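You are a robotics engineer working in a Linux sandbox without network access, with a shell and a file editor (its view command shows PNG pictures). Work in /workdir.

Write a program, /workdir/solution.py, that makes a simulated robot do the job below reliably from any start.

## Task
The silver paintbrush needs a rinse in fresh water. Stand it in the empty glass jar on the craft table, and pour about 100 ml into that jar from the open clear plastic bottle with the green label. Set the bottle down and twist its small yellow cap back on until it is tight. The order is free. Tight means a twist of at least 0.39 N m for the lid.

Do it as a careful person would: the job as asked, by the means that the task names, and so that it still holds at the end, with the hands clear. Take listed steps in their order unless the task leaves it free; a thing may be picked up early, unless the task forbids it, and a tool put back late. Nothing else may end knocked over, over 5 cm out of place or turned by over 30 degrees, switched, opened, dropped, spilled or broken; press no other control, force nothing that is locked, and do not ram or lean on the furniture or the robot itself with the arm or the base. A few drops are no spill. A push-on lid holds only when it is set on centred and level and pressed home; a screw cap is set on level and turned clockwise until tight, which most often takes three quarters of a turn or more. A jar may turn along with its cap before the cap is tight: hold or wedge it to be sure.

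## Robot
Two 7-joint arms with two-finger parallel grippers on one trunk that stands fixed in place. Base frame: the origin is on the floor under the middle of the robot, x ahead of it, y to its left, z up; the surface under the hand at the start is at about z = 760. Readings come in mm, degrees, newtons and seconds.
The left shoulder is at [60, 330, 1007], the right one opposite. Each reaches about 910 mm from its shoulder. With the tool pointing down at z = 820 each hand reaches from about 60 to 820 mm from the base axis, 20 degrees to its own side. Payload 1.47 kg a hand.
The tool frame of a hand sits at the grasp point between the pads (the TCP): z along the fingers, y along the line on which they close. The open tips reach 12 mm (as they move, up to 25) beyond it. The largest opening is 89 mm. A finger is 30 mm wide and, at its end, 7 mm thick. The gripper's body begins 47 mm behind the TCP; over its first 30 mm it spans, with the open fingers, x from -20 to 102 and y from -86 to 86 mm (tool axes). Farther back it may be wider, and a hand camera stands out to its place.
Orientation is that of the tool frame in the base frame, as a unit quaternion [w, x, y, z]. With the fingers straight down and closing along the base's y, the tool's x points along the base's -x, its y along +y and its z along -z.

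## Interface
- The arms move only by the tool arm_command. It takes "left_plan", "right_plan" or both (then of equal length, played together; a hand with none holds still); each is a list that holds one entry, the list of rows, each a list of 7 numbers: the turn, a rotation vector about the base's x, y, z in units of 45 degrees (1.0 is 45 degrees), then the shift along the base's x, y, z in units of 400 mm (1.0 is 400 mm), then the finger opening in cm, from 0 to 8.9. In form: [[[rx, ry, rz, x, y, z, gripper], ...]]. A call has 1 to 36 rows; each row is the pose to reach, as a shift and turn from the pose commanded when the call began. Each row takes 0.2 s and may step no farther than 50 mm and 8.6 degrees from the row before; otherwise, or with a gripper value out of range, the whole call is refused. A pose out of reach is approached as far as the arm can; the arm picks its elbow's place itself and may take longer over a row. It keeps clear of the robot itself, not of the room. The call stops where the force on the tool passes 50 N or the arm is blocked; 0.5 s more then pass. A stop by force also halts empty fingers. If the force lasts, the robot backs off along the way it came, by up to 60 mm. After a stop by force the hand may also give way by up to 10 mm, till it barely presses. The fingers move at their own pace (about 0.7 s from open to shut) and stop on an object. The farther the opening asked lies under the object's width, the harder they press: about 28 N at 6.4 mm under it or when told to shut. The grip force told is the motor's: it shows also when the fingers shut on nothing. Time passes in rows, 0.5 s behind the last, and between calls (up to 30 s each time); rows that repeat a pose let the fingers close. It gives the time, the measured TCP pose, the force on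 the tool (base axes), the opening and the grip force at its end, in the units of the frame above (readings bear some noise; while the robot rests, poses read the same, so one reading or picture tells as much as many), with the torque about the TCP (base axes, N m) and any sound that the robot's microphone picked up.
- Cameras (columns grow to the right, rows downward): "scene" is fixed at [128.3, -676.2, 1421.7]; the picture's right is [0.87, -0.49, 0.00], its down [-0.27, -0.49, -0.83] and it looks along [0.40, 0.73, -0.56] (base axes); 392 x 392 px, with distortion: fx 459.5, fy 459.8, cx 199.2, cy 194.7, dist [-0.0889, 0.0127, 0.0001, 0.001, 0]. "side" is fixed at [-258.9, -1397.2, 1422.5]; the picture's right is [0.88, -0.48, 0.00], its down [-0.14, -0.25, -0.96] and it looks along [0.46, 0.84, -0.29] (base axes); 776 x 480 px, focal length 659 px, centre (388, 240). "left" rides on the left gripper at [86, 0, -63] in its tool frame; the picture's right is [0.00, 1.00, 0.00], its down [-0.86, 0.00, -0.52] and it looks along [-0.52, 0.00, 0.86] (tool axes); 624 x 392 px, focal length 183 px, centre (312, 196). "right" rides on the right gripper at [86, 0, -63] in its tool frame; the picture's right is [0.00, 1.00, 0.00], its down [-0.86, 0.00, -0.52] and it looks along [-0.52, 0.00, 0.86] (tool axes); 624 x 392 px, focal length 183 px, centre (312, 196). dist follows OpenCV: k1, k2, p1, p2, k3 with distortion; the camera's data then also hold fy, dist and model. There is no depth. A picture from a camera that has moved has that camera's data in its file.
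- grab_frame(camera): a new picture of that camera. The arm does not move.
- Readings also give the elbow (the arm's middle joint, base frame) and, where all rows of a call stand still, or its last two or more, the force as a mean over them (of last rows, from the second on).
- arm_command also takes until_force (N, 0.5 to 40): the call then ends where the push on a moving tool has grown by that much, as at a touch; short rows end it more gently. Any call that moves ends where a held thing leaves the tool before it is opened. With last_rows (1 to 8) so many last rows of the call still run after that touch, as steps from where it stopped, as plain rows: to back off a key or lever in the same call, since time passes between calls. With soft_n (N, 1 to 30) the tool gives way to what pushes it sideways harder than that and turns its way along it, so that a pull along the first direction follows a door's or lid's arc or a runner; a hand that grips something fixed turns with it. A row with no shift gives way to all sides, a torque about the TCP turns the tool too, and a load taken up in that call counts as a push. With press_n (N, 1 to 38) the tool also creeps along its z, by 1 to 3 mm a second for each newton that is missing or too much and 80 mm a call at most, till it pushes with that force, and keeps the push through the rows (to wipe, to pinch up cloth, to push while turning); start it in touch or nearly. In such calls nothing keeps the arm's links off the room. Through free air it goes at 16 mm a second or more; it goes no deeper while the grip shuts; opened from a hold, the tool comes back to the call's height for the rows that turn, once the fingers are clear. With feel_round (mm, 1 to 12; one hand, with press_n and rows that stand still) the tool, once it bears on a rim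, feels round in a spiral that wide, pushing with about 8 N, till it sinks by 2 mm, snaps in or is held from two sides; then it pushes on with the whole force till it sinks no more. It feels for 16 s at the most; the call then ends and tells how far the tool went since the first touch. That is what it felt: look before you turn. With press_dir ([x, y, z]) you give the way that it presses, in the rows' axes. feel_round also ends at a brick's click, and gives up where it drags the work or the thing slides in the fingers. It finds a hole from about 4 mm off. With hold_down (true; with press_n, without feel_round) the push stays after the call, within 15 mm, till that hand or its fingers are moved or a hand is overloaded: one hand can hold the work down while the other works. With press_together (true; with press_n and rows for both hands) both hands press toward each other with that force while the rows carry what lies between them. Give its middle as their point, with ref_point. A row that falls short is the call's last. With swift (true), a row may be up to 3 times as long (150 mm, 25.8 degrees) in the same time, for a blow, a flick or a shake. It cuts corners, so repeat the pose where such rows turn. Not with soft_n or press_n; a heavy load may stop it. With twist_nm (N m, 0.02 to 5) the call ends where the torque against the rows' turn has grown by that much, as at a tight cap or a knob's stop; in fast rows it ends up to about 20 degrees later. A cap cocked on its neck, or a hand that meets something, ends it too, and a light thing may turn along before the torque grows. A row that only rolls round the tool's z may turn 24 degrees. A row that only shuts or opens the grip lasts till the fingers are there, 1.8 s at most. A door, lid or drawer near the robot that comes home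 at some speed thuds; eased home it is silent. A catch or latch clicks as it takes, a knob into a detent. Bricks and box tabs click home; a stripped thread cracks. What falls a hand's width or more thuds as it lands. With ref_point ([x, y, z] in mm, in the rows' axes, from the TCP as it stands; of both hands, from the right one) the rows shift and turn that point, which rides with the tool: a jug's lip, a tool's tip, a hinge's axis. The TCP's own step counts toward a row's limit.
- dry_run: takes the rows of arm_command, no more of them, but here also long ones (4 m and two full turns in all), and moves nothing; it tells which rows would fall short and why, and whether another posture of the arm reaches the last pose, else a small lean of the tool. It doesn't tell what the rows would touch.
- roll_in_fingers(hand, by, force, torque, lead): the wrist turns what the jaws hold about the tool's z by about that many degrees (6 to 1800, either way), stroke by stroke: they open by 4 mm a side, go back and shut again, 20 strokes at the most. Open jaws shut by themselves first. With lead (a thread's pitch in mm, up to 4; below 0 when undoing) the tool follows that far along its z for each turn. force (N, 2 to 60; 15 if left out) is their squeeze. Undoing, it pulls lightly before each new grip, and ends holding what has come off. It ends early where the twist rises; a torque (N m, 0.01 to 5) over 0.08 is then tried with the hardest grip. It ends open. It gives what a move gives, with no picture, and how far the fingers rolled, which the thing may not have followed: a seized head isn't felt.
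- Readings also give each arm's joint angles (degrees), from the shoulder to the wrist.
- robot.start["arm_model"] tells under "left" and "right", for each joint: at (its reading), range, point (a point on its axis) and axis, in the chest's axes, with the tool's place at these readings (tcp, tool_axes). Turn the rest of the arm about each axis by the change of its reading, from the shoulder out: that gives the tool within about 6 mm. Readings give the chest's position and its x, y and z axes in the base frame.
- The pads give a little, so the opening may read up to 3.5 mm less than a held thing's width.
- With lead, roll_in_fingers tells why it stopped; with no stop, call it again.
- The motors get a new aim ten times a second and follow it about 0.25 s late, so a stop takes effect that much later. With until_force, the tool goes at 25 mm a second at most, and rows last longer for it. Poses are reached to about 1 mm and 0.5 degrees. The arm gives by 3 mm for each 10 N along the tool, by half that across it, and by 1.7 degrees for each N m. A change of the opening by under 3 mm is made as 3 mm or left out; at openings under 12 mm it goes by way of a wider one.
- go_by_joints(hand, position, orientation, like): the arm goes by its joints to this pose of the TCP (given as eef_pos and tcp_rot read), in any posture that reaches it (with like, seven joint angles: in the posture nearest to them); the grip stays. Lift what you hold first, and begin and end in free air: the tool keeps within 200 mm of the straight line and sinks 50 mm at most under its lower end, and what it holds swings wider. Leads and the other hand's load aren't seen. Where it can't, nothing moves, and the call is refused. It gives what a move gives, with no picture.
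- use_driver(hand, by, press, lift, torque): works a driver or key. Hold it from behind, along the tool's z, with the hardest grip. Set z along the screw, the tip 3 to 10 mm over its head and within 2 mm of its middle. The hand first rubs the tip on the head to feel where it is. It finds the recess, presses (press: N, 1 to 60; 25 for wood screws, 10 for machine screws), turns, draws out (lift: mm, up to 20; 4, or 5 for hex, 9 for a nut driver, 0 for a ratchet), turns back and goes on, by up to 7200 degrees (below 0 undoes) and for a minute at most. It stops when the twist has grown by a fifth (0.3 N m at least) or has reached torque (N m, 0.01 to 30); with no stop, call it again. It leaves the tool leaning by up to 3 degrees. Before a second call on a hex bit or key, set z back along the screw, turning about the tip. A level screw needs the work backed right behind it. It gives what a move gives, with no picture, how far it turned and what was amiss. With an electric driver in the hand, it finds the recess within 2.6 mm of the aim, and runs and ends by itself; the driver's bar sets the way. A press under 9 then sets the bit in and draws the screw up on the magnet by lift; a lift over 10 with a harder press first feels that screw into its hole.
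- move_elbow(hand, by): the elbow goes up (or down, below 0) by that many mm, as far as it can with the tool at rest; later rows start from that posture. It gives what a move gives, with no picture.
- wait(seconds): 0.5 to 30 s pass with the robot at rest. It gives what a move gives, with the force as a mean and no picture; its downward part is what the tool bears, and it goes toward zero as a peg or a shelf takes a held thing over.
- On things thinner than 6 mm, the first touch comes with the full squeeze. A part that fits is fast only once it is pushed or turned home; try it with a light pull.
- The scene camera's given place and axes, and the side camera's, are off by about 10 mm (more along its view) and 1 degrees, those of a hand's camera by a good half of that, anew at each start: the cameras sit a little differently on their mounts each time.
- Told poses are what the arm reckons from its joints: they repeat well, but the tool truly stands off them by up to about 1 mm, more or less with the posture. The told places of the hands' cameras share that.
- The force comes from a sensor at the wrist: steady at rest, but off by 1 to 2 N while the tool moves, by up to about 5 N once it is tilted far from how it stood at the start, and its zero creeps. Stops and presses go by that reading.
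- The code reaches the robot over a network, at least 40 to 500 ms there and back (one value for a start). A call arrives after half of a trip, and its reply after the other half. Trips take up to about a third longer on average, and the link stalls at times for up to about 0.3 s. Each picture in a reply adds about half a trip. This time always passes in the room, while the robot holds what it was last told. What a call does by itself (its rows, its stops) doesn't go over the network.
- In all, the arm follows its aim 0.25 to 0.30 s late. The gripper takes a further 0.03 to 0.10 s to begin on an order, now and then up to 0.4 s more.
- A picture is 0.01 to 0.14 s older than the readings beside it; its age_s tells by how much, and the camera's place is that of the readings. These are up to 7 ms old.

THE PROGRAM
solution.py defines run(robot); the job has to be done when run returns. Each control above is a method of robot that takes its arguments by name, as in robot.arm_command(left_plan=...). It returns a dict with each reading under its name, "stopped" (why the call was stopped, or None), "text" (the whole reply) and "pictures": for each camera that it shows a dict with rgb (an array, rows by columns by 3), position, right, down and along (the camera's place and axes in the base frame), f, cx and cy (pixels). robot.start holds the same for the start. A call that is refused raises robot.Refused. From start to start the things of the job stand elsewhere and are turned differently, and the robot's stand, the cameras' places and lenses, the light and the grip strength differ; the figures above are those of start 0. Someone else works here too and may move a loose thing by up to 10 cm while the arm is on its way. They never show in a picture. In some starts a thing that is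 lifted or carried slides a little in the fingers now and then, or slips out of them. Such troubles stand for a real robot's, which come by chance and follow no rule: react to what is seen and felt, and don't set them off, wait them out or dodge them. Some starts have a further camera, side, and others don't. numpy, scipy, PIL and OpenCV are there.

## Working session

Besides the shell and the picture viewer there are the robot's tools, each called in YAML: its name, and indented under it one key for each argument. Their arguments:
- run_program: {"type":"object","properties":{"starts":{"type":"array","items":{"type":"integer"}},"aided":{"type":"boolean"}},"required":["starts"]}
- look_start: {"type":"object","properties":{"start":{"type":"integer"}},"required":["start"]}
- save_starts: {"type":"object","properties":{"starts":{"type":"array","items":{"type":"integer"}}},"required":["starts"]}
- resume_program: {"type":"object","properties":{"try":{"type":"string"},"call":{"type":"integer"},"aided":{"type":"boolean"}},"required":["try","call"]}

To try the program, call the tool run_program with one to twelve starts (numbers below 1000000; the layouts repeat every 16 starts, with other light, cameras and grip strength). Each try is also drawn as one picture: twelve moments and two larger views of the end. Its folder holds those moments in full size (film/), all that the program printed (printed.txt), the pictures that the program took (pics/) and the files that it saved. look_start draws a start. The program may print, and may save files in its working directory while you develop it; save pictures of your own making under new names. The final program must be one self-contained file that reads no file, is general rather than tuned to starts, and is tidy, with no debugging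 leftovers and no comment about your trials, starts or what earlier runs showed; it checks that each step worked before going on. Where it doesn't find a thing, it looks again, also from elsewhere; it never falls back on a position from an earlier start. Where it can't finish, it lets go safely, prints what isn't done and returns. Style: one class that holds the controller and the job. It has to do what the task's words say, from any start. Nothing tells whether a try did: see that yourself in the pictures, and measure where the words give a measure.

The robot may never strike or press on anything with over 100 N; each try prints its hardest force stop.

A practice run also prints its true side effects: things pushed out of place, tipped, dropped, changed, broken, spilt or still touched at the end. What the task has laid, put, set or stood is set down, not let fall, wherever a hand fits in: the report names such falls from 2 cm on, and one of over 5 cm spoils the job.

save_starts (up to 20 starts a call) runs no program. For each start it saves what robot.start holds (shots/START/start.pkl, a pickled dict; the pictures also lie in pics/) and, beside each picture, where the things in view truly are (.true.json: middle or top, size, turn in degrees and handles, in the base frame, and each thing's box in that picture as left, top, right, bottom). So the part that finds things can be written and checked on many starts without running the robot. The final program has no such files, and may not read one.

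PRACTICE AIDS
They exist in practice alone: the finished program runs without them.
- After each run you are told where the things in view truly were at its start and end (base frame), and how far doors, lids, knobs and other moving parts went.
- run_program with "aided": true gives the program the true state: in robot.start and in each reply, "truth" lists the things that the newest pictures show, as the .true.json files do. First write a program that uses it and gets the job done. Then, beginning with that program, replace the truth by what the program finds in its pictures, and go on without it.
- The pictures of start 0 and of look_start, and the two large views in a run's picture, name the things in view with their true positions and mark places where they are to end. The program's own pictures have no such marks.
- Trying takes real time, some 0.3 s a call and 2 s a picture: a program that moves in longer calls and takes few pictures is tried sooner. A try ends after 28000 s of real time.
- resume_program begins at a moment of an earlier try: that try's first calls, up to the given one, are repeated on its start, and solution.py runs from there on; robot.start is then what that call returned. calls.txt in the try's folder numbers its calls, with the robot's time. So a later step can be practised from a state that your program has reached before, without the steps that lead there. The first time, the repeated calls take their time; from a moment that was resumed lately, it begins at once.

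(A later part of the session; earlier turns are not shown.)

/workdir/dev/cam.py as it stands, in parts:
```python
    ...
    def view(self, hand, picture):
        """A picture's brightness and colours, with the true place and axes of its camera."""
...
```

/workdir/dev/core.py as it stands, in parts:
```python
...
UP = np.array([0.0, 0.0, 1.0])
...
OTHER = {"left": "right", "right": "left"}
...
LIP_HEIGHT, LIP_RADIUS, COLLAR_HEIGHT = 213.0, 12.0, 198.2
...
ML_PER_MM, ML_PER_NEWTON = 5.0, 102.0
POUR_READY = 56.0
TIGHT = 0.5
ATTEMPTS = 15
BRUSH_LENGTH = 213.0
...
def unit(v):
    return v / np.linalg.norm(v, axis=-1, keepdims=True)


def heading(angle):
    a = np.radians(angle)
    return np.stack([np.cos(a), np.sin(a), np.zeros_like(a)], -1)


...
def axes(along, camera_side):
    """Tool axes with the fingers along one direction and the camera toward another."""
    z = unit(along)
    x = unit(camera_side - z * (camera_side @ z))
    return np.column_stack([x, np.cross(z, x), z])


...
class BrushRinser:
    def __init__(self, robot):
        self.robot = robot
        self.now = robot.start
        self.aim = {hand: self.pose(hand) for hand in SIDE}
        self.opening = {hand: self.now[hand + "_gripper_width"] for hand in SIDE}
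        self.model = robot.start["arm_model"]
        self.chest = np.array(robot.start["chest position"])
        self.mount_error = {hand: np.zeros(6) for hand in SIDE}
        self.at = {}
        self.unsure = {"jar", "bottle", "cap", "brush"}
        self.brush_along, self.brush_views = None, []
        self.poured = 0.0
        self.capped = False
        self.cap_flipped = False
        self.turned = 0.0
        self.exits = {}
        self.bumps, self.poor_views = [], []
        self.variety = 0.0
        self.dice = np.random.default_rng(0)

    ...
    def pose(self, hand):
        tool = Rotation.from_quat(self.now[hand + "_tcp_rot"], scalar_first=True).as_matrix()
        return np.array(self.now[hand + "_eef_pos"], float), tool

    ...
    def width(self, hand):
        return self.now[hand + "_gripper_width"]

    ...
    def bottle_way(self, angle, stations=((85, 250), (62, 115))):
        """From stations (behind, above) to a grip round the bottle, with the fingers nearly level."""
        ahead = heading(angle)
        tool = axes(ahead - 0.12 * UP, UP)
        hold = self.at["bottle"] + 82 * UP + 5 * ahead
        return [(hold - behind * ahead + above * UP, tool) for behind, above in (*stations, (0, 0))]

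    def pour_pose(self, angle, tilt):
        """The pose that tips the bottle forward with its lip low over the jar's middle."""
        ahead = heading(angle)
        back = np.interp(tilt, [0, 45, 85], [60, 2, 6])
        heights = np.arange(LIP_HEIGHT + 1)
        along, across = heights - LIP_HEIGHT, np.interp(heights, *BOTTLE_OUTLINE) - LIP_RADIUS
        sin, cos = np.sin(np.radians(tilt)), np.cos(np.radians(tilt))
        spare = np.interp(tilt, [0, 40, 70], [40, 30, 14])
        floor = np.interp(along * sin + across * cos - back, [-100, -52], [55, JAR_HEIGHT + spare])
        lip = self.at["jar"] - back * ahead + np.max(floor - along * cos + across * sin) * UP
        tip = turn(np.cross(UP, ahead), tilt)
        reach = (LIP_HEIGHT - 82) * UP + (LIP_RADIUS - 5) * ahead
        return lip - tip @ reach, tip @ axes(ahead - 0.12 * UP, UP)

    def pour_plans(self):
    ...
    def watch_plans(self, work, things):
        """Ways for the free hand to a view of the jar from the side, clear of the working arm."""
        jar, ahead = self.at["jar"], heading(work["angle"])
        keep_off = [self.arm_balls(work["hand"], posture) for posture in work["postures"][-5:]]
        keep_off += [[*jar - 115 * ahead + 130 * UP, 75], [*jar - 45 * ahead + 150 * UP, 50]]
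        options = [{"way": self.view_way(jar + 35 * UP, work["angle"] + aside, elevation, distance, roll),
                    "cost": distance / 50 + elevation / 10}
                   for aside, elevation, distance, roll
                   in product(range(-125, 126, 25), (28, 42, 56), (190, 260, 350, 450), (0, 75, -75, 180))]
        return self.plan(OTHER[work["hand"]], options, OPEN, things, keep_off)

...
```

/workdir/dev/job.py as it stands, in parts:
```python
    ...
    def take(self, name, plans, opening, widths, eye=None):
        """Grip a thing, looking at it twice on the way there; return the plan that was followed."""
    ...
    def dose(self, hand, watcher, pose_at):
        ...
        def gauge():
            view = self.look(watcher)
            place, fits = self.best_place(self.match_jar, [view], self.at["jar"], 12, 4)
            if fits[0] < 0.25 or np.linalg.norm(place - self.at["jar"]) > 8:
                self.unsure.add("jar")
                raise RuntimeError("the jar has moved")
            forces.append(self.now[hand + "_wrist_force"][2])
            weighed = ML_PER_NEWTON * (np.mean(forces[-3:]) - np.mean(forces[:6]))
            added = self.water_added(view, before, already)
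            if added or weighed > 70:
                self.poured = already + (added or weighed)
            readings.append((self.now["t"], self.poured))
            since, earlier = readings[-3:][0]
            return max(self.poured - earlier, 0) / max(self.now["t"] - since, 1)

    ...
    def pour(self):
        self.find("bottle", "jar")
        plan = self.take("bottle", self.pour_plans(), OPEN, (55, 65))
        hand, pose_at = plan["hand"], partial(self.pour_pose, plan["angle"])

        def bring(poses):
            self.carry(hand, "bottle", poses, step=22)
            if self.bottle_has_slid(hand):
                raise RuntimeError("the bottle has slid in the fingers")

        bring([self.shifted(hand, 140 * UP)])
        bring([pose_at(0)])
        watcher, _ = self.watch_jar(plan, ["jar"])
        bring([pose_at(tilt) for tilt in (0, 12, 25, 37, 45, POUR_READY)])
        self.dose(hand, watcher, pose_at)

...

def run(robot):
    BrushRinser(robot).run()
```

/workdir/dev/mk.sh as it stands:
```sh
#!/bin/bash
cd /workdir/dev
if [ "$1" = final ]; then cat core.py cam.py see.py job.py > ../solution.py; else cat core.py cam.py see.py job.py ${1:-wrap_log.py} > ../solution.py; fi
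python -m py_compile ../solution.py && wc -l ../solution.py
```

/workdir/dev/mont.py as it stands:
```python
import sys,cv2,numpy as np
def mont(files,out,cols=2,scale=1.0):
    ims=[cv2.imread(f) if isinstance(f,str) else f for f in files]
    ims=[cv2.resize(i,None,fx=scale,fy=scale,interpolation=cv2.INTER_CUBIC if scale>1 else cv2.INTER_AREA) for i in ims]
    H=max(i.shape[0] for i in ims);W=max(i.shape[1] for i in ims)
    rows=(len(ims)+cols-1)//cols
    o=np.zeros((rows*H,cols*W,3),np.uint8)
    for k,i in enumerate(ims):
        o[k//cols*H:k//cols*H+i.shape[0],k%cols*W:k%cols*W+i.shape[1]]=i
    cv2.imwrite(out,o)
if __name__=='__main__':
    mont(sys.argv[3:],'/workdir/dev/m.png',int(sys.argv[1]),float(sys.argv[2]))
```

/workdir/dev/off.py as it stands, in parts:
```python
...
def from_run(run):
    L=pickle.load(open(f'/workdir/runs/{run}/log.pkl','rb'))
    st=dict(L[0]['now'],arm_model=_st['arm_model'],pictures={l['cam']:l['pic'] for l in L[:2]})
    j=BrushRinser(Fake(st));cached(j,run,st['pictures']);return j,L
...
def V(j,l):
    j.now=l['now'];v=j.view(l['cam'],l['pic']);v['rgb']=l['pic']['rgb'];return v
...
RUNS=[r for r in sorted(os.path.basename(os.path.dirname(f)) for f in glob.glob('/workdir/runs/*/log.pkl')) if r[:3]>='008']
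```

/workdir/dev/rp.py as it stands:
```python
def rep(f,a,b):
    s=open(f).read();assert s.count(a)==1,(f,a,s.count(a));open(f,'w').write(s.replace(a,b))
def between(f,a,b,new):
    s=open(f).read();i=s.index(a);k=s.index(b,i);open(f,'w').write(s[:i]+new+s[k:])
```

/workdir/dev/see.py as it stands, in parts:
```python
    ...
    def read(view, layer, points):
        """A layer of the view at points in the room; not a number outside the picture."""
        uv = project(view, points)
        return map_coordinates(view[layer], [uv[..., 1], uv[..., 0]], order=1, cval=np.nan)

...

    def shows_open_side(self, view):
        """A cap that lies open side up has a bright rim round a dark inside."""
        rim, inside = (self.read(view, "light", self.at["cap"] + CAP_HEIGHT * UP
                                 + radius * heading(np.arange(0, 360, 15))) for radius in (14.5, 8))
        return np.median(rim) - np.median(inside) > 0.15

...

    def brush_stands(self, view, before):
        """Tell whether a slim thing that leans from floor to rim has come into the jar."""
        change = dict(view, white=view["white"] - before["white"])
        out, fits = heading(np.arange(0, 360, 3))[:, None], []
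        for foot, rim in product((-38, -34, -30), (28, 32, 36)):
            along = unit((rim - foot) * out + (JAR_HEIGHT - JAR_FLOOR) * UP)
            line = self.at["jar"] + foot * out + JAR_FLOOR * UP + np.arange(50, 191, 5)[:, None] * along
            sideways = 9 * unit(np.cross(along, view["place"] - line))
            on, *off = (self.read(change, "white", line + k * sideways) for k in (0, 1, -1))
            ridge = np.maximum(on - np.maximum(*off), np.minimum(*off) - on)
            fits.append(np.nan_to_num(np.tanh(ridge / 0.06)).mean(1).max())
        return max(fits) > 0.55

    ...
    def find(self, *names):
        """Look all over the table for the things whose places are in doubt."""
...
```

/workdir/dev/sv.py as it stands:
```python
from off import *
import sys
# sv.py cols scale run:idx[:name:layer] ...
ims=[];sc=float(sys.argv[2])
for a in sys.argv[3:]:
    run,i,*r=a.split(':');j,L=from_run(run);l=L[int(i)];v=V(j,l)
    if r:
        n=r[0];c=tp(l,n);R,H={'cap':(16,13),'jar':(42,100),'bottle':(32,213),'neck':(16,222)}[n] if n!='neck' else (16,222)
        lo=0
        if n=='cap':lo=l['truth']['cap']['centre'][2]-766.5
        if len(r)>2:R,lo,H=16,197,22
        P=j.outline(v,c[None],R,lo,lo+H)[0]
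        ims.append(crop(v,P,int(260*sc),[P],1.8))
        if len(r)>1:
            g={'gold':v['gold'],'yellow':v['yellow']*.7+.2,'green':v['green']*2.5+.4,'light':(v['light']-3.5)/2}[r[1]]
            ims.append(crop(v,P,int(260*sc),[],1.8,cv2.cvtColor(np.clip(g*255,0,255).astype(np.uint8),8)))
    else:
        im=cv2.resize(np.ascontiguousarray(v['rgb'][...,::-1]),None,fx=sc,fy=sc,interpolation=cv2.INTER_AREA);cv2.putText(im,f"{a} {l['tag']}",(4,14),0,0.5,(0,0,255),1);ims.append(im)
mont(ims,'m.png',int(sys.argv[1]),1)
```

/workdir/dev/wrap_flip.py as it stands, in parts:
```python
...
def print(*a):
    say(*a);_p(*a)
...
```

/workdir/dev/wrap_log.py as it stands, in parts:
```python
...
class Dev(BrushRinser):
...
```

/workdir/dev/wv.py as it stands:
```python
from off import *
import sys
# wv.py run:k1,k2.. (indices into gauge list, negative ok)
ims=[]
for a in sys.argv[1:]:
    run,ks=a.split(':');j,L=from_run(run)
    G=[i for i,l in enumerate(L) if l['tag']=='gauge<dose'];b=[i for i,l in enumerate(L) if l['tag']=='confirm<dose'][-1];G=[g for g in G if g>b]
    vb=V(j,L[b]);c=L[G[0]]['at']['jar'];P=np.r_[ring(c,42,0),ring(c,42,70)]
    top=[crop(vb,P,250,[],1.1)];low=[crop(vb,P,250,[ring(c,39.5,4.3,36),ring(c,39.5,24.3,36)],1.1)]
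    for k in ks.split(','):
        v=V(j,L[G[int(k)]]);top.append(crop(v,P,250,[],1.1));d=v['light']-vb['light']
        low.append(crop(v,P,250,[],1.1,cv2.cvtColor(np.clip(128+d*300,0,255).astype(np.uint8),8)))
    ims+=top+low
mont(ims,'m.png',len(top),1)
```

```bash
cd /workdir/runs; for s in 45 46 47 48 49; do echo == $s; grep -E 'T cap|open side|rol |STEP' 019_start$s/out.txt | sed -E 's/ +T cap \[([0-9.-]+), ([0-9.-]+), ([0-9.-]+)\] yaw \S+ tilt/(\3)/; s/\.0\)/)/; s/F \[.*w / /' | cut -c1-120 | tr '\n' ';' | cut -c1-900; echo; done
```

```text
== 45
(766) 0;== STEP pour 13.4;     open side False;(792) 84;(780) 90;(776) 90;(791) 174;(771) 179;(766) 180;== STEP close_bottle 68.6;     open side True;     open side True;(794) 96;(780) 93;(776) 90;(776) 87;(791) 2;(772) 5;(766) 0;     open side False;     open side False;(786) 0;(1020) 0;(1019) 0;(987) 0;(988) 0;(979) 0;(987) 0;(987) 0;(973) 0;102 rol l 234.6 [299.1, -29.9, 989.8]  47.6 the twist at the wrist rose to the torque asked for ['fingers rolled: 242.0';(970) 0;== STEP stand_brush 250.8;

== 46
(766) 0;== STEP pour 10.5;     open side False;(787) 0;(797) 0;(793) 0;(784) 0;(767) 0;     open side False;(791) 84;(778) 90;(776) 90;(778) 89;(791) 173;(771) 178;(766) 180;== STEP close_bottle 102.7;     open side True;     open side True;(793) 95;(779) 89;(776) 89;(776) 90;(776) 90;(787) 6;(767) 1;     open side False;     open side False;(787) 0;(1019) 0;(1020) 0;(988) 0;(988) 0;(979) 0;(987) 0;(987) 0;(979) 0;(973) 0;122 rol l 264.1 [327.6, 3.0, 991.2]  47.5 the twist at the wrist rose to the torque asked for ['fingers rolled: 262.0', ;(970) 0;== STEP stand_brush 279.6;

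== 47
(766) 0;== STEP pour 15.1;     open side False;(786) 0;(796) 0;(797) 0;(786) 0;(767) 0;     open side False;(792) 84;(779) 90;(776) 90;(791) 174;(772) 180;(766) 180;== STEP close_bottle 124.1;     open side True;     open side True;(792) 96;(779) 90;(776) 90;(777) 90;(790) 7;(771) 1;(766) 0;     open side False;     open side False;(787) 0;(1020) 0;(1020) 0;(988) 0;(988) 0;(980) 0;(988) 0;(987) 0;(973) 0;121 rol l 303.3 [539.4, -37.4, 990.4]  47.6 the twist at the wrist rose to the torque asked for ['fingers rolled: 243.0';(970) 0;== STEP stand_brush 322.7;

== 48
(766) 0;== STEP pour 18.2;     open side False;(792) 84;(779) 90;(776) 90;(776) 90;(790) 174;(770) 179;(766) 180;== STEP close_bottle 77.7;     open side True;     open side True;(793) 96;(781) 90;(776) 89;(776) 90;(788) 6;(769) 0;(766) 0;     open side False;     open side False;(788) 0;(1021) 0;(1020) 0;(988) 0;(988) 0;(980) 0;(988) 0;(988) 0;(979) 0;(973) 1;(973) 0;103 rol r 275.7 [420.7, -49.2, 990.5]  46.4 the twist at the wrist rose to the torque asked for ['fingers rolled: 246.0';(970) 0;== STEP stand_brush 295.3;

== 49
(766) 0;== STEP pour 12.9;     open side False;(792) 84;(779) 90;(776) 90;(776) 90;(789) 173;(770) 178;(766) 180;== STEP close_bottle 73.4;     open side True;     open side True;(793) 96;(780) 90;(776) 90;(776) 90;(791) 7;(771) 3;(766) 0;     open side False;     open side False;(787) 0;(1021) 0;(1019) 0;(988) 0;(987) 0;(979) 0;(988) 0;(988) 0;(973) 0;107 rol r 225.7 [497.7, -55.0, 990.8]  47.6 the twist at the wrist rose to the torque asked for ['fingers rolled: 216.0';(970) 0;== STEP stand_brush 242.4;
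```

```bash
cd /workdir/dev; cat > sl.py <<'E'
from off import *
import sys
for run in sys.argv[1:]:
    j,L=from_run(run);print(run);last=None
    b=[l for l in L if l['tag'].startswith('bottle_has_slid')]
    if not b:continue
    h=b[0]['cam']
    for i,l in enumerate(L):
        if not (l['tag'].startswith(('bottle_has','gauge','dose','confirm<dose'))):continue
        s=[o for o in l['seen'] or [] if o['name']=='water bottle']
        if not s:continue
        j.now=l['now'];p,t=j.pose(h);r=t.T@(np.array(s[0]['centre'])-p);lean=np.degrees(np.arccos(t[2]@unit(np.array([1,0,-.12]))))
        x=np.r_[r,s[0]['tilt']-lean]
        if last is None or np.abs(x-last).max()>2.5:print('  ',i,l['tag'],l['now']['t'],r.round(),'tilt',s[0]['tilt'],'cmd',lean.round(),'w',j.width(h));last=x
E
python sl.py 017_start30 017_start33 018_start39 018_start40 017_start22 017_start26 017_start28 017_start29 018_start36 018_start37 018_start38 018_start41 018_start42 018_start44
```

```text
017_start30
   4 bottle_has_slid<bring 31.1 [19.  1. -9.] tilt 0 cmd 0.0 w 58.9
   8 bottle_has_slid<bring 55.2 [13.  0. -6.] tilt 51 cmd 56.0 w 58.4
017_start33
   4 bottle_has_slid<bring 40.3 [23.  0. -7.] tilt 0 cmd 0.0 w 58.8
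   8 bottle_has_slid<bring 69.0 [20.  0. -6.] tilt 53 cmd 56.0 w 58.5
018_start39
   4 bottle_has_slid<bring 34.3 [ 23.  -0. -10.] tilt 0 cmd 0.0 w 59.5
   12 bottle_has_slid<bring 106.9 [-126.  314.  297.] tilt 0 cmd 84.0 w 88.8
   13 bottle_has_slid<bring 110.0 [-66. 123. 213.] tilt 0 cmd 84.0 w 88.8
   16 bottle_has_slid<bring 132.6 [  76. -102.  162.] tilt 56 cmd 62.0 w 88.8
   18 gauge<dose 152.7 [ 76. -99. 165.] tilt 59 cmd 62.0 w 88.8
   19 gauge<dose 155.2 [ 76. -96. 168.] tilt 62 cmd 62.0 w 88.8
   20 gauge<dose 157.6 [ 75. -93. 172.] tilt 65 cmd 62.0 w 88.8
   21 gauge<dose 160.1 [ 73. -89. 175.] tilt 68 cmd 62.0 w 88.8
   22 gauge<dose 162.5 [ 72. -85. 177.] tilt 71 cmd 62.0 w 88.8
   23 gauge<dose 165.0 [ 72. -85. 178.] tilt 74 cmd 62.0 w 88.8
   25 gauge<dose 169.9 [ 74. -86. 179.] tilt 77 cmd 62.0 w 88.8
   27 gauge<dose 174.8 [ 75. -89. 179.] tilt 80 cmd 62.0 w 88.8
   29 gauge<dose 179.6 [ 76. -91. 179.] tilt 83 cmd 62.0 w 88.8
   31 gauge<dose 184.5 [ 77. -94. 178.] tilt 86 cmd 62.0 w 88.8
   39 gauge<dose 198.4 [ 74. -88. 180.] tilt 78 cmd 62.0 w 88.8
   40 dose<pour 218.0 [  76. -102.  162.] tilt 56 cmd 62.0 w 88.8
018_start40
   4 bottle_has_slid<bring 32.5 [20. -0. -9.] tilt 1 cmd 0.0 w 58.8
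   5 bottle_has_slid<bring 39.8 [14.  0. -9.] tilt 4 cmd 0.0 w 58.8
   8 bottle_has_slid<bring 58.9 [ 9.  0. -9.] tilt 50 cmd 56.0 w 58.8
017_start22
   4 bottle_has_slid<bring 31.3 [ 23.   0. -10.] tilt 0 cmd 0.0 w 60.5
   11 bottle_has_slid<bring 104.3 [ 49. 333. 309.] tilt 0 cmd 84.0 w 88.3
   12 bottle_has_slid<bring 107.8 [ 20.  88. 198.] tilt 0 cmd 84.0 w 88.3
   15 bottle_has_slid<bring 130.0 [119. -57. 105.] tilt 56 cmd 62.0 w 88.3
   17 gauge<dose 149.7 [121. -54. 108.] tilt 59 cmd 62.0 w 88.3
   18 gauge<dose 151.9 [121. -49. 109.] tilt 62 cmd 62.0 w 88.3
   19 gauge<dose 154.2 [122. -45. 111.] tilt 65 cmd 62.0 w 88.3
   20 gauge<dose 156.4 [121. -40. 113.] tilt 68 cmd 62.0 w 88.3
   21 gauge<dose 158.7 [121. -36. 115.] tilt 70 cmd 62.0 w 88.3
   22 gauge<dose 161.0 [121. -35. 116.] tilt 74 cmd 62.0 w 88.3
   24 gauge<dose 165.4 [123. -37. 115.] tilt 77 cmd 62.0 w 88.3
   26 gauge<dose 170.0 [125. -39. 115.] tilt 80 cmd 62.0 w 88.3
   31 gauge<dose 178.2 [127. -41. 115.] tilt 83 cmd 62.0 w 88.3
   39 gauge<dose 190.4 [123. -36. 116.] tilt 75 cmd 62.0 w 88.3
   40 dose<pour 209.4 [119. -57. 105.] tilt 56 cmd 62.0 w 88.3
017_start26
   4 bottle_has_slid<bring 33.0 [23. -0. -8.] tilt 0 cmd 0.0 w 60.0
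017_start28
   5 bottle_has_slid<bring 41.3 [23.  0. -7.] tilt 0 cmd 0.0 w 59.1
017_start29
   4 bottle_has_slid<bring 30.4 [23. -0. -9.] tilt 0 cmd 0.0 w 59.8
018_start36
   4 bottle_has_slid<bring 33.2 [25. -0. -8.] tilt 0 cmd 0.0 w 59.5
018_start37
   7 bottle_has_slid<bring 50.5 [ 24.   1. -10.] tilt 0 cmd 0.0 w 60.5
   8 bottle_has_slid<bring 57.0 [20.  0. -9.] tilt 0 cmd 0.0 w 60.0
   20 bottle_has_slid<bring 168.4 [ 17.   0. -10.] tilt 56 cmd 56.0 w 59.2
018_start38
   7 bottle_has_slid<bring 46.9 [24.  0. -8.] tilt 0 cmd 0.0 w 60.4
018_start41
   5 bottle_has_slid<bring 44.5 [25. -0. -7.] tilt 0 cmd 0.0 w 60.0
018_start42
   4 bottle_has_slid<bring 30.6 [23. -0. -9.] tilt 0 cmd 0.0 w 60.0
018_start44
   5 bottle_has_slid<bring 37.1 [24.  0. -9.] tilt 0 cmd 0.0 w 59.0
```

```bash
cd /workdir/dev; cat > co.py <<'E'
from off import *
import sys
def slip(self,view,hand):
    place, tool = self.pose(hand)
    up, ahead = unit(np.array([[1, 0, -0.12], [0.12, 0, 1]]))
    slips = np.array([a * up + b * ahead for a, b in product(np.arange(-45, 9, 1.5), np.arange(-36, 16, 1.5))])
    circle = heading(np.arange(0, 360, 15))[:, :2] @ [ahead, [0, 1, 0]]
    ring = (COLLAR_HEIGHT - 82) * up - 5 * ahead + slips[:, None] + 15 * circle
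    collar, *beside = (self.read(view, "yellow", place + (ring + k * up) @ tool.T) for k in (0, 9, -9))
    fits = np.nan_to_num(np.tanh((collar - np.mean(beside,0)) / 0.5)).mean(1)
    k=(fits-0.001*np.linalg.norm(slips,axis=1)).argmax();return slips[k],fits[k],fits[np.linalg.norm(slips-slips[k],axis=1)>15].max()
for run in [r for r in RUNS if '015'<=r[:3]<'019']:
    j,L=from_run(run);G=[i for i,l in enumerate(L) if l['tag'] in('confirm<dose','gauge<dose')]
    if not G:continue
    o=[]
    for i in (G[0],G[len(G)//3],G[-3]):
        l=L[i];v=V(j,l);h=OTHER[l['cam']];s,f,f2=slip(j,v,h);p,t=j.pose(h)
        b=l['truth']['bottle'];up=t@unit(np.array([1,0,-.12]));ah=unit(up*[1,1,0]);a=np.radians(b['tilt']);ax=np.sin(a)*ah+np.cos(a)*UP
        true=t.T@(np.array(b['centre'])+91.7*ax-p)-(116.2*unit(np.array([1,0,-.12]))-5*unit(np.array([.12,0,1])))
        o.append(f"{s[[0,2]].round()} true {true[[0,2]].round()} {f:.2f}/{f2:.2f}")
    d=v['place']-l['at']['jar'];print(run[1:],round((np.degrees(np.arctan2(d[1],d[0])-np.arctan2(ah[1],ah[0]))+180)%360-180),*o,sep=' | ')
E
python co.py
```

```text
15_start0 | 51 | [-4.  5.] true [ 1. -3.] 0.01/0.03 | [ 3. -2.] true [ 1. -2.] 0.39/0.14 | [ 3. -2.] true [ 1. -2.] 0.36/0.13
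15_start5 | -25 | [ 1. -2.] true [-1. -1.] 0.39/0.17 | [ 1. -2.] true [-1. -1.] 0.30/0.09 | [-0. -1.] true [-1. -2.] 0.21/0.05
16_start0 | 26 | [0. 0.] true [ 1. -1.] -0.00/0.02 | [ 1. -2.] true [ 1. -1.] 0.22/0.06 | [ 3. -2.] true [ 2. -2.] 0.18/0.02
16_start18 | 99 | [2. 1.] true [-0.  1.] 0.35/0.24 | [ 1. -0.] true [-1. -0.] 0.85/0.46 | [2. 1.] true [-0.  2.] 0.87/0.45
16_start19 | -26 | [3. 3.] true [-1. -0.] 0.48/0.18 | [-1.  0.] true [-1.  1.] 0.41/0.11 | [ 1. -0.] true [-1. -0.] 0.27/0.04
16_start20 | 24 | [-11.  -6.] true [-0. -0.] 0.04/0.03 | [-1.  0.] true [-1. -0.] 0.20/0.05 | [0. 0.] true [-1. -0.] 0.15/0.02
16_start23 | -99 | [3. 1.] true [1. 0.] 0.36/0.18 | [3. 1.] true [1. 0.] 0.87/0.45 | [3. 1.] true [1. 1.] 0.92/0.47
16_start24 | 25 | [-4.  2.] true [-8. -6.] 0.01/0.02 | [-7. -5.] true [-7. -5.] 0.23/0.07 | [-5. -5.] true [-7. -6.] 0.14/0.03
16_start9 | 51 | [-10.   1.] true [1. 1.] 0.03/0.04 | [0. 1.] true [-0.  1.] 0.43/0.14 | [0. 1.] true [-0.  2.] 0.42/0.15
17_start22 | 102 | [0. 0.] true [-3. -1.] 0.31/0.20 | [0. 0.] true [-2.  1.] 0.71/0.40 | [0. 0.] true [-2. -0.] 0.77/0.44
17_start25 | 125 | [0. 0.] true [-1. -0.] 0.48/0.07 | [-3. -3.] true [-4. -4.] 0.47/0.09 | [-3. -3.] true [-4. -4.] 0.41/0.07
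17_start26 | 2 | [-41.  20.] true [-1. -0.] 0.06/0.02 | [ 1. -0.] true [-0. -2.] 0.14/0.14 | [-8. -2.] true [-1. -1.] 0.18/0.13
17_start27 | -102 | [ 2. -6.] true [-1. -7.] 0.33/0.20 | [ 2. -6.] true [-1. -7.] 0.74/0.40 | [ 2. -6.] true [-1. -6.] 0.74/0.45
17_start28 | 26 | [-6.  4.] true [-1.  1.] 0.01/0.02 | [-1.  0.] true [-0.  0.] 0.28/0.07 | [-3.  0.] true [-1.  1.] 0.18/0.02
17_start29 | -26 | [-18.  14.] true [-0. -1.] 0.02/0.02 | [ 1. -0.] true [ 0. -1.] 0.26/0.06 | [ 1. -2.] true [-0. -1.] 0.17/0.06
17_start30 | 24 | [-1.  0.] true [-11.  -6.] 0.01/0.02 | [-13.  -6.] true [-12.  -6.] 0.20/0.07 | [-11.  -6.] true [-11.  -6.] 0.13/0.03
17_start31 | -75 | [ 1. -3.] true [-0. -3.] 0.80/0.47 | [ 1. -3.] true [-0. -3.] 0.30/0.19 | [ 3. -3.] true [-0. -4.] 0.30/0.18
17_start33 | 25 | [-3.  3.] true [-5. -3.] 0.02/0.02 | [-8. -5.] true [-7. -5.] 0.27/0.08 | [-4. -6.] true [-6. -6.] 0.16/0.05
17_start34 | -51 | [0. 0.] true [-1.  1.] 0.00/0.00 | [0. 1.] true [-0.  1.] 0.44/0.14 | [0. 1.] true [-1.  2.] 0.44/0.13
18_start27 | -77 | [-0. -3.] true [-1. -3.] 0.82/0.51 | [-0. -3.] true [ 0. -3.] 0.44/0.24 | [ 1. -3.] true [-1. -5.] 0.34/0.21
18_start36 | 22 | [-2.  6.] true [0. 0.] 0.01/0.01 | [2. 1.] true [-1.  0.] 0.23/0.06 | [0. 0.] true [1. 1.] 0.16/0.03
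18_start37 | -26 | [-6. -4.] true [-6. -2.] 0.50/0.23 | [-8. -2.] true [-7. -3.] 0.39/0.09 | [-6. -2.] true [-7. -2.] 0.27/0.04
18_start38 | -123 | [2. 1.] true [0. 0.] 0.50/0.08 | [2. 1.] true [-0.  1.] 0.45/0.07 | [2. 1.] true [-0.  1.] 0.46/0.07
18_start39 | 51 | [ 1. -2.] true [-1. -2.] 0.32/0.17 | [-0. -1.] true [-2. -2.] 0.48/0.13 | [-0. -1.] true [-2. -1.] 0.45/0.13
18_start40 | 25 | [0. 0.] true [-16. -11.] 0.00/0.02 | [-10. -11.] true [-16. -11.] 0.24/0.08 | [-11. -12.] true [-15. -10.] 0.17/0.04
18_start41 | 125 | [3. 1.] true [-0.  1.] 0.37/0.05 | [2. 1.] true [0. 2.] 0.39/0.05 | [2. 1.] true [-1.  1.] 0.38/0.06
18_start42 | -1 | [0. 0.] true [-0. -0.] 0.00/0.03 | [-14.  -4.] true [ 0. -1.] 0.19/0.15 | [1. 6.] true [1. 0.] 0.03/0.04
18_start43 | -101 | [ 1. -2.] true [ 0. -2.] 0.32/0.20 | [ 1. -2.] true [-0. -2.] 0.58/0.33 | [ 1. -2.] true [-0. -1.] 0.78/0.43
18_start44 | 25 | [0. 0.] true [-0. -1.] 0.00/0.02 | [-3. -1.] true [-0. -0.] 0.33/0.07 | [-3. -1.] true [-1. -1.] 0.20/0.03
```

```bash
cd /workdir/dev; python - <<'E'
from rp import *
between('co.py','def slip','for run in','''def slip(self,view,hand):
    place, tool = self.pose(hand)
    up, ahead = unit(np.array([[1, 0, -0.12], [0.12, 0, 1]]))
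    slips = np.array([a * up + b * ahead for a, b in product(np.arange(-39, 7, 1.5), np.arange(-30, 10, 1.5))])
    circle = heading(np.arange(0, 360, 15))[:, :2] @ [ahead, [0, 1, 0]]
    ring = place + ((COLLAR_HEIGHT - 82) * up - 5 * ahead + slips[:, None] + 15 * circle) @ tool.T
    sideways = unit(np.cross(np.cross(up, circle) @ tool.T, ring - view["place"]))
    collar, *beside = (self.read(view, "yellow", ring + k * sideways) for k in (0, 7, -7))
    fits = np.nan_to_num(np.tanh((collar - np.mean(beside,0)) / 0.5)).mean(1)
    k=(fits-0.001*np.linalg.norm(slips,axis=1)).argmax();return slips[k],fits[k],fits[np.linalg.norm(slips-slips[k],axis=1)>15].max()
''')
rep('co.py','(G[0],G[len(G)//3],G[-3])','(G[0],G[2],G[4],G[-3])')
rep('co.py','''f"{s[[0,2]].round()} true {true[[0,2]].round()} {f:.2f}/{f2:.2f}"''','''f"{(s-true)[0]:3.0f}{(s-true)[2]:3.0f} {f:.2f}/{f2:.2f}"''')
E
python co.py; python sv.py 3 0.66 015_start0:8 016_start20:8 017_start28:9 018_start40:9 018_start44:10 018_start42:9
```

```text
15_start0 | 51 | -10  5 0.01/0.02 |  -0 -2 0.19/0.08 |   1  0 0.40/0.17 |   2  0 0.39/0.17
15_start5 | -25 |   2 -1 0.42/0.21 |   1  0 0.53/0.20 |   1 -0 0.48/0.15 |   0  0 0.33/0.04
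16_start0 | 26 |  -1  3 0.00/0.02 |   1 -0 0.24/0.16 |  -0  0 0.40/0.10 |   1  0 0.25/0.03
16_start18 | 99 |   2 -1 0.19/0.14 |   2 -1 0.38/0.24 |   3 -1 0.52/0.34 |   2 -1 0.87/0.45
16_start19 | -26 |   2  2 0.53/0.23 |   0 -0 0.70/0.21 |   1  1 0.68/0.18 |   1  0 0.47/0.11
16_start20 | 24 |  -9 -6 0.12/0.08 |  -1 -0 0.38/0.15 |  -1 -0 0.43/0.09 |   1  0 0.24/0.03
16_start23 | -99 |   3  1 0.19/0.14 |   2  0 0.39/0.23 |   2  1 0.63/0.37 |   2  1 0.92/0.46
16_start24 | 25 |   0  7 0.01/0.02 |   2  2 0.13/0.10 |   0  0 0.35/0.14 |   3  1 0.31/0.12
16_start9 | 51 | -11 -2 0.02/0.03 |   0 -2 0.29/0.23 |   0 -0 0.45/0.17 |   1 -0 0.47/0.14
17_start22 | 102 |   1  1 0.15/0.16 |   2  0 0.38/0.23 |   3 -0 0.52/0.34 |   2  0 0.74/0.43
17_start25 | 125 |   1  0 0.54/0.07 |   1  1 0.53/0.08 |   2  1 0.53/0.09 |   3  1 0.44/0.07
17_start26 | 2 | -21 12 0.03/0.03 |  -5 -4 0.35/0.36 |  -6 -3 0.45/0.38 |  -7 -2 0.28/0.23
17_start27 | -102 |   0  1 0.16/0.08 |   3 -1 0.39/0.20 |   4  0 0.59/0.31 |   3 -0 0.70/0.44
17_start28 | 26 |  -2  4 0.01/0.02 |   1 -1 0.36/0.15 |  -1 -1 0.47/0.11 |  -0 -1 0.27/0.03
17_start29 | -26 | -23 13 0.03/0.02 | -18  2 0.03/0.02 |   2  0 0.33/0.14 |   1 -1 0.32/0.07
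17_start30 | 24 |  10  7 0.01/0.02 |  -2 -1 0.26/0.17 |  -2 -1 0.37/0.13 |  -0  0 0.27/0.07
17_start31 | -75 |   1 -1 0.81/0.43 |   1 -0 0.44/0.32 |   2 -1 0.19/0.20 |   3  0 0.34/0.18
17_start33 | 25 |   2  7 0.02/0.03 |   1 -1 0.34/0.18 |   2  1 0.46/0.13 |   3 -0 0.32/0.09
17_start34 | -51 |  -7 -2 0.01/0.01 |   1  0 0.33/0.17 |   0  0 0.48/0.18 |   1 -1 0.50/0.17
18_start27 | -77 |   0  0 0.82/0.49 |  -1  0 0.61/0.40 |  -0  1 0.38/0.25 |   3  1 0.34/0.17
18_start36 | 22 |  -0 -0 0.00/0.01 |   1 -0 0.16/0.13 |   0 -0 0.36/0.11 |   1 -1 0.28/0.05
18_start37 | -26 |  -0 -2 0.55/0.24 |   1 -1 0.64/0.25 |   1  0 0.59/0.18 |   0 -0 0.42/0.09
18_start38 | -123 |   1  1 0.51/0.09 |   1 -1 0.52/0.11 |   2 -1 0.53/0.11 |   2  1 0.51/0.08
18_start39 | 51 |   2  0 0.31/0.17 |   2  0 0.43/0.22 |   1 -0 0.48/0.19 |   2 -0 0.50/0.16
18_start40 | 25 |  16 11 0.00/0.01 |   2 -1 0.30/0.19 |   2  0 0.47/0.18 |   5 -2 0.32/0.09
18_start41 | 125 |   3 -2 0.35/0.07 |   2 -0 0.43/0.07 |   2  1 0.43/0.08 |   2  0 0.42/0.06
18_start42 | -1 |   0  0 0.00/0.02 | -25-19 0.42/0.40 | -12 -8 0.49/0.39 | -40  0 0.19/0.16
18_start43 | -101 |   5  7 0.13/0.14 |   2 -2 0.35/0.22 |   1 -0 0.54/0.31 |   1 -2 0.75/0.40
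18_start44 | 25 | -14 -8 0.03/0.03 |   0 -1 0.41/0.18 |  -1 -1 0.55/0.12 |   0 -0 0.30/0.05
```

View /workdir/dev/m.png

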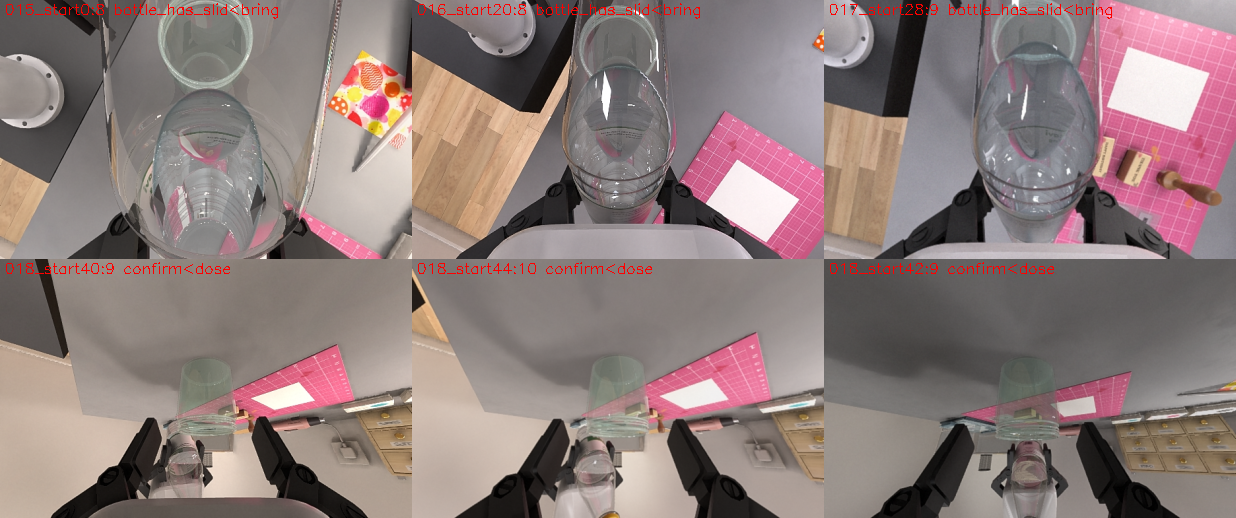

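```bash
cd /workdir/dev; cat > e.py <<'E'
from rp import *
rep('see.py','''    def brush_stands(''','''    def follow_collar(self, view, hand):
        """Note how far the collar of the held bottle has crept from its place in the hand."""
        place, tool = self.pose(hand)
        up, ahead = unit(np.array([[1, 0, -DIP], [DIP, 0, 1]]))
        creeps = np.array(list(product(np.arange(-39, 7, 1.5), np.arange(-30, 10, 1.5)))) @ [up, ahead]
        circle = heading(np.arange(0, 360, 15))[:, :2] @ [ahead, [0, 1, 0]]
        middles = (COLLAR_HEIGHT - GRIP_HEIGHT) * up - GRIP_DEPTH * ahead + creeps
        ring = place + (middles[:, None] + 15 * circle) @ tool.T
        sideways = unit(np.cross(np.cross(up, circle) @ tool.T, ring - view["place"]))
        collar, *beside = (self.read(view, "yellow", ring + k * sideways) for k in (0, 7, -7))
        fits = np.nan_to_num(np.tanh((collar - np.mean(beside, 0)) / 0.5)).mean(1)
        creep = creeps[fits.argmax()]
        rival = fits[np.linalg.norm(creeps - creep, axis=1) > 15].max()
        if fits.max() > max(0.27, 1.4 * rival) and np.linalg.norm(creep - self.creep) > 6:
            self.creep = creep

    def brush_stands(''')
rep('core.py','''        tool = axes(ahead - 0.12 * UP, UP)
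        hold = self.at["bottle"] + 82 * UP + 5 * ahead
''','''        tool = axes(ahead - DIP * UP, UP)
        hold = self.at["bottle"] + GRIP_HEIGHT * UP + GRIP_DEPTH * ahead
''')
rep('core.py','''        reach = (LIP_HEIGHT - 82) * UP + (LIP_RADIUS - 5) * ahead
        return lip - tip @ reach, tip @ axes(ahead - 0.12 * UP, UP)
''','''        reach = (LIP_HEIGHT - GRIP_HEIGHT) * UP + (LIP_RADIUS - GRIP_DEPTH) * ahead
        tool = tip @ axes(ahead - DIP * UP, UP)
        return lip - tip @ reach - np.minimum(tool @ self.creep, [np.inf, np.inf, 0]), tool
''')
rep('core.py','POUR_READY = 56.0\n','''POUR_READY = 56.0
GRIP_HEIGHT, GRIP_DEPTH, DIP = 82.0, 5.0, 0.12
''')
rep('core.py','''        self.poured = 0.0
''','''        self.poured = 0.0
        self.creep = np.zeros(3)
''')
rep('core.py','''                   for aside, elevation, distance, roll
                   in product(range(-125, 126, 25), (28, 42, 56), (190, 260, 350, 450), (0, 75, -75, 180))]''','''                   for aside, elevation, distance, roll
                   in product(range(-125, 126, 25), (28, 42, 56), (190, 260, 350, 450), (0, 75, -75, 180))
                   if aside]''')
rep('job.py','''            forces.append(''','''            self.follow_collar(view, hand)
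            forces.append(''')
rep('job.py','''        self.find("bottle", "jar")
        plan = self.take("bottle", self.pour_plans()''','''        self.find("bottle", "jar")
        self.creep = np.zeros(3)
        plan = self.take("bottle", self.pour_plans()''')
rep('wrap_log.py','''    def shows_open_side(''','''    def follow_collar(s,*a):
        c=s.creep;super().follow_collar(*a)
        if c is not s.creep:print('creep',s.creep,s.now['t'])
    def shows_open_side(''')
E
python e.py; ./mk.sh; python - <<'E'
s=open('wrap_log.py').read()
s=s.replace('''def run(robot):
    j=Dev(robot)''','''class Mid(Dev):
    hit=False
    def follow_collar(s,*a):
        super().follow_collar(*a)
        if s.poured>45 and not s.hit:
            s.hit=True;raise RuntimeError('test setback at %d'%s.poured)
    def close_bottle(s):pass
    def stand_brush(s):pass
def run(robot):
    j=Mid(robot)''')
open('wrap_mid.py','w').write(s)
E
./mk.sh wrap_mid.py
```

```text
1261 ../solution.py
1269 ../solution.py
```

run_program:
  starts: [40,43,42,30]
  aided: true

```text
start 40: the program ran to its end; ended at 356 s after 189 calls; force stops 0; side effects: none; picture: runs/020_start40/film.png
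truly, at the start (base frame, mm): round paintbrush middle [626.0, 49.0, 777.0], turned 90.0 degrees; rinse jar top [359.0, -322.0, 765.0], turned 80.0 degrees; water bottle middle [396.0, 290.0, 866.0], turned -25.0 degrees; rinsing jar middle [359.0, -322.0, 810.0], turned 80.0 degrees; lid middle [350.0, 170.0, 766.0], turned -90.0 degrees; rust paint pan middle [544.0, 280.0, 774.0], turned -60.0 degrees; ochre paint pan middle [517.0, 328.0, 773.0], turned -60.0 degrees; sepia paint pan middle [571.0, 233.0, 774.0], turned -60.0 degrees
truly, at the end (base frame, mm): round paintbrush middle [626.0, 49.0, 777.0], turned 90.0 degrees; rinse jar top [359.0, -322.0, 765.0], turned 80.0 degrees; water bottle middle [394.0, 296.0, 866.0], turned -45.0 degrees; rinsing jar middle [359.0, -322.0, 810.0], turned 80.0 degrees; happy birthday stamp middle [525.0, -420.0, 774.0], turned -86.0 degrees; sponge middle [515.0, 520.0, 776.0]; ochre paint pan middle [517.0, 328.0, 773.0], turned -60.0 degrees
! pour 20 32.7 the bottle has slid in the fingers ['bring']
! pour 90 150.8 test setback at 54 ['dose', 'dose', 'gauge', 'follow_collar']
creep [-5.2  0.  -5.4] 255.1
weighed 112 drift 0 seen 109
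poured 164 t 356.3 calls 189 looks 61

start 43: the program ran to its end; ended at 479 s after 218 calls; force stops 0; side effects: none; picture: runs/020_start43/film.png
truly, at the start (base frame, mm): round paintbrush middle [676.0, -2.0, 777.0], turned 90.0 degrees; rinse jar top [321.0, 46.0, 765.0], turned -3.0 degrees; water bottle middle [550.0, -83.0, 866.0], turned 16.0 degrees; rinsing jar middle [321.0, 46.0, 810.0], turned -3.0 degrees; lid middle [400.0, 120.0, 766.0], turned -90.0 degrees
truly, at the end (base frame, mm): round paintbrush middle [676.0, -2.0, 777.0], turned 90.0 degrees; rinse jar top [299.0, 111.0, 765.0], turned -5.0 degrees; water bottle middle [550.0, -83.0, 866.0], turned 15.0 degrees; rinsing jar middle [299.0, 111.0, 810.0], turned -5.0 degrees
! pour 32 67.4 the jar is not seen where it was ['watch_jar', 'confirm']
! pour 119 243.4 test setback at 46 ['dose', 'dose', 'gauge', 'follow_collar']
weighed 143 drift 10 seen 100
poured 146 t 479.0 calls 218 looks 67

start 42: the program ran to its end; ended at 292 s after 175 calls; force stops 0; side effects: none; picture: runs/020_start42/film.png
truly, at the start (base frame, mm): round paintbrush middle [626.0, 48.0, 777.0], turned 90.0 degrees; rinse jar top [367.0, -314.0, 765.0], turned 159.0 degrees; water bottle middle [241.0, -31.0, 866.0], turned 141.0 degrees; rinsing jar middle [367.0, -314.0, 810.0], turned 159.0 degrees; lid middle [350.0, 170.0, 766.0], turned -90.0 degrees; happy birthday stamp middle [525.0, -420.0, 774.0], turned -86.0 degrees; blank card middle [595.0, -285.0, 762.0], turned -92.0 degrees; thank you stamp middle [585.0, -425.0, 774.0], turned -96.0 degrees; sepia paint pan middle [571.0, 233.0, 774.0], turned -60.0 degrees; black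 paint pan middle [598.0, 185.0, 774.0], turned -60.0 degrees; pink craft mat middle [605.0, -394.0, 761.0], turned -90.0 degrees; rust paint pan middle [544.0, 280.0, 774.0], turned -60.0 degrees; balloon card middle [596.0, 62.0, 760.0], turned -90.0 degrees; white paint pan middle [626.0, 137.0, 774.0], turned -60.0 degrees; ochre paint pan middle [517.0, 328.0, 773.0], turned -60.0 degrees
truly, at the end (base frame, mm): round paintbrush middle [626.0, 48.0, 777.0], turned 90.0 degrees; rinse jar top [367.0, -314.0, 765.0], turned 159.0 degrees; water bottle middle [240.0, -30.0, 866.0], turned 141.0 degrees; rinsing jar middle [367.0, -314.0, 810.0], turned 159.0 degrees; happy birthday stamp middle [525.0, -420.0, 774.0], turned -86.0 degrees; sponge middle [515.0, 520.0, 776.0]; ochre paint pan middle [517.0, 328.0, 773.0], turned -60.0 degrees
truly, parts that move: stamp press lid turns from 0 (shut) to 178 (open) degrees: -0.2 at the start, -0.2 to -0.2 on the way, -0.2 at the end
creep [-5.2  0.  -5.4] 75.7
! pour 72 105.3 test setback at 47 ['dose', 'dose', 'gauge', 'follow_collar']
weighed 41 drift 0 seen 57
poured 104 t 292.4 calls 175 looks 60

start 30: the program ran to its end; ended at 285 s after 161 calls; force stops 0; side effects: none; picture: runs/020_start30/film.png
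truly, at the start (base frame, mm): round paintbrush middle [626.0, -52.0, 777.0], turned 90.0 degrees; rinse jar top [320.0, -340.0, 765.0], turned -84.0 degrees; water bottle middle [328.0, 3.0, 866.0], turned -76.0 degrees; rinsing jar middle [320.0, -340.0, 810.0], turned -84.0 degrees; lid middle [350.0, 70.0, 766.0], turned -90.0 degrees
truly, at the end (base frame, mm): round paintbrush middle [626.0, -52.0, 777.0], turned 90.0 degrees; rinse jar top [319.0, -341.0, 765.0], turned -84.0 degrees; water bottle middle [324.0, 8.0, 866.0], turned -75.0 degrees; rinsing jar middle [319.0, -341.0, 810.0], turned -84.0 degrees; sponge middle [515.0, 420.0, 776.0]; happy birthday stamp middle [525.0, -520.0, 774.0], turned -86.0 degrees
truly, parts that move: stamp press lid turns from 0 (shut) to 178 (open) degrees: -0.2 at the start, -0.2 to -0.2 on the way, -0.2 at the end
! pour 72 106.4 test setback at 47 ['dose', 'dose', 'gauge', 'follow_collar']
weighed 31 drift 0 seen 54
poured 101 t 284.5 calls 161 looks 53
```

```bash
cd /workdir/runs; for s in 40 43 42 30; do echo == $s; awk '/test setback/{f=1} f' 020_start$s/out.txt | grep -E '  water|T bottle' | sed -E 's/ +T bottle.*tilt /@/; s/ +water //' | tr '\n' ' '; echo; done; cd ../dev; grep -n 'confirm<dose' ../runs/020_start40/out.txt ../runs/020_start43/out.txt; python wv.py 020_start40:5,-6,-4,-3,-1 020_start43:5,-6,-4,-3,-1
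```

```text
== 40
@0 @0 @1 @0 @2 @10 @23 @36 @43 @54 @57 0 @60 0 @63 0 @66 0 @69 0 @72 0 @74 0 0 @77 0 @78 0 @80 0 @81 0 @83 0 0 @86 0 @87 0 @89 0 @90 0 @80 0 @54 @3 @3 @3 @0 
== 43
@0 @0 @0 @0 @0 @12 @25 @37 @45 @56 @59 0 @62 0 @65 0 @68 0 @71 0 @74 0 @75 0 @77 0 @79 0 @80 0 0 @83 0 @84 0 @86 0 @88 0 @89 0 @91 0 0 @94 0 @84 0 @56 @0 @0 
== 42
@0 @0 @0 @0 @0 @12 @25 @37 @45 @56 @59 0 @62 0 @65 0 @68 0 @71 0 @74 0 0 @77 0 0 @80 0 0 @83 0 0 @86 26.0 37.2 @76 42.2 @85 43.5 44.8 46.0 47.2 54.8 @76 57.2 @56 @0 @0 
== 30
@3 @3 @0 @0 @0 @0 @12 @25 @37 @45 @56 @59 0 @62 0 @65 0 @68 0 @71 0 @74 0 0 @77 0 @79 0 @80 0 @82 0 0 @84 0 @86 47.2 @76 53.5 @56 @1 @1 
../runs/020_start40/out.txt:74:   LOOK 13 left confirm<dose
../runs/020_start40/out.txt:209:   LOOK 39 left confirm<dose
../runs/020_start43/out.txt:105:   LOOK 20 right confirm<dose
../runs/020_start43/out.txt:228:   LOOK 44 left confirm<dose
```

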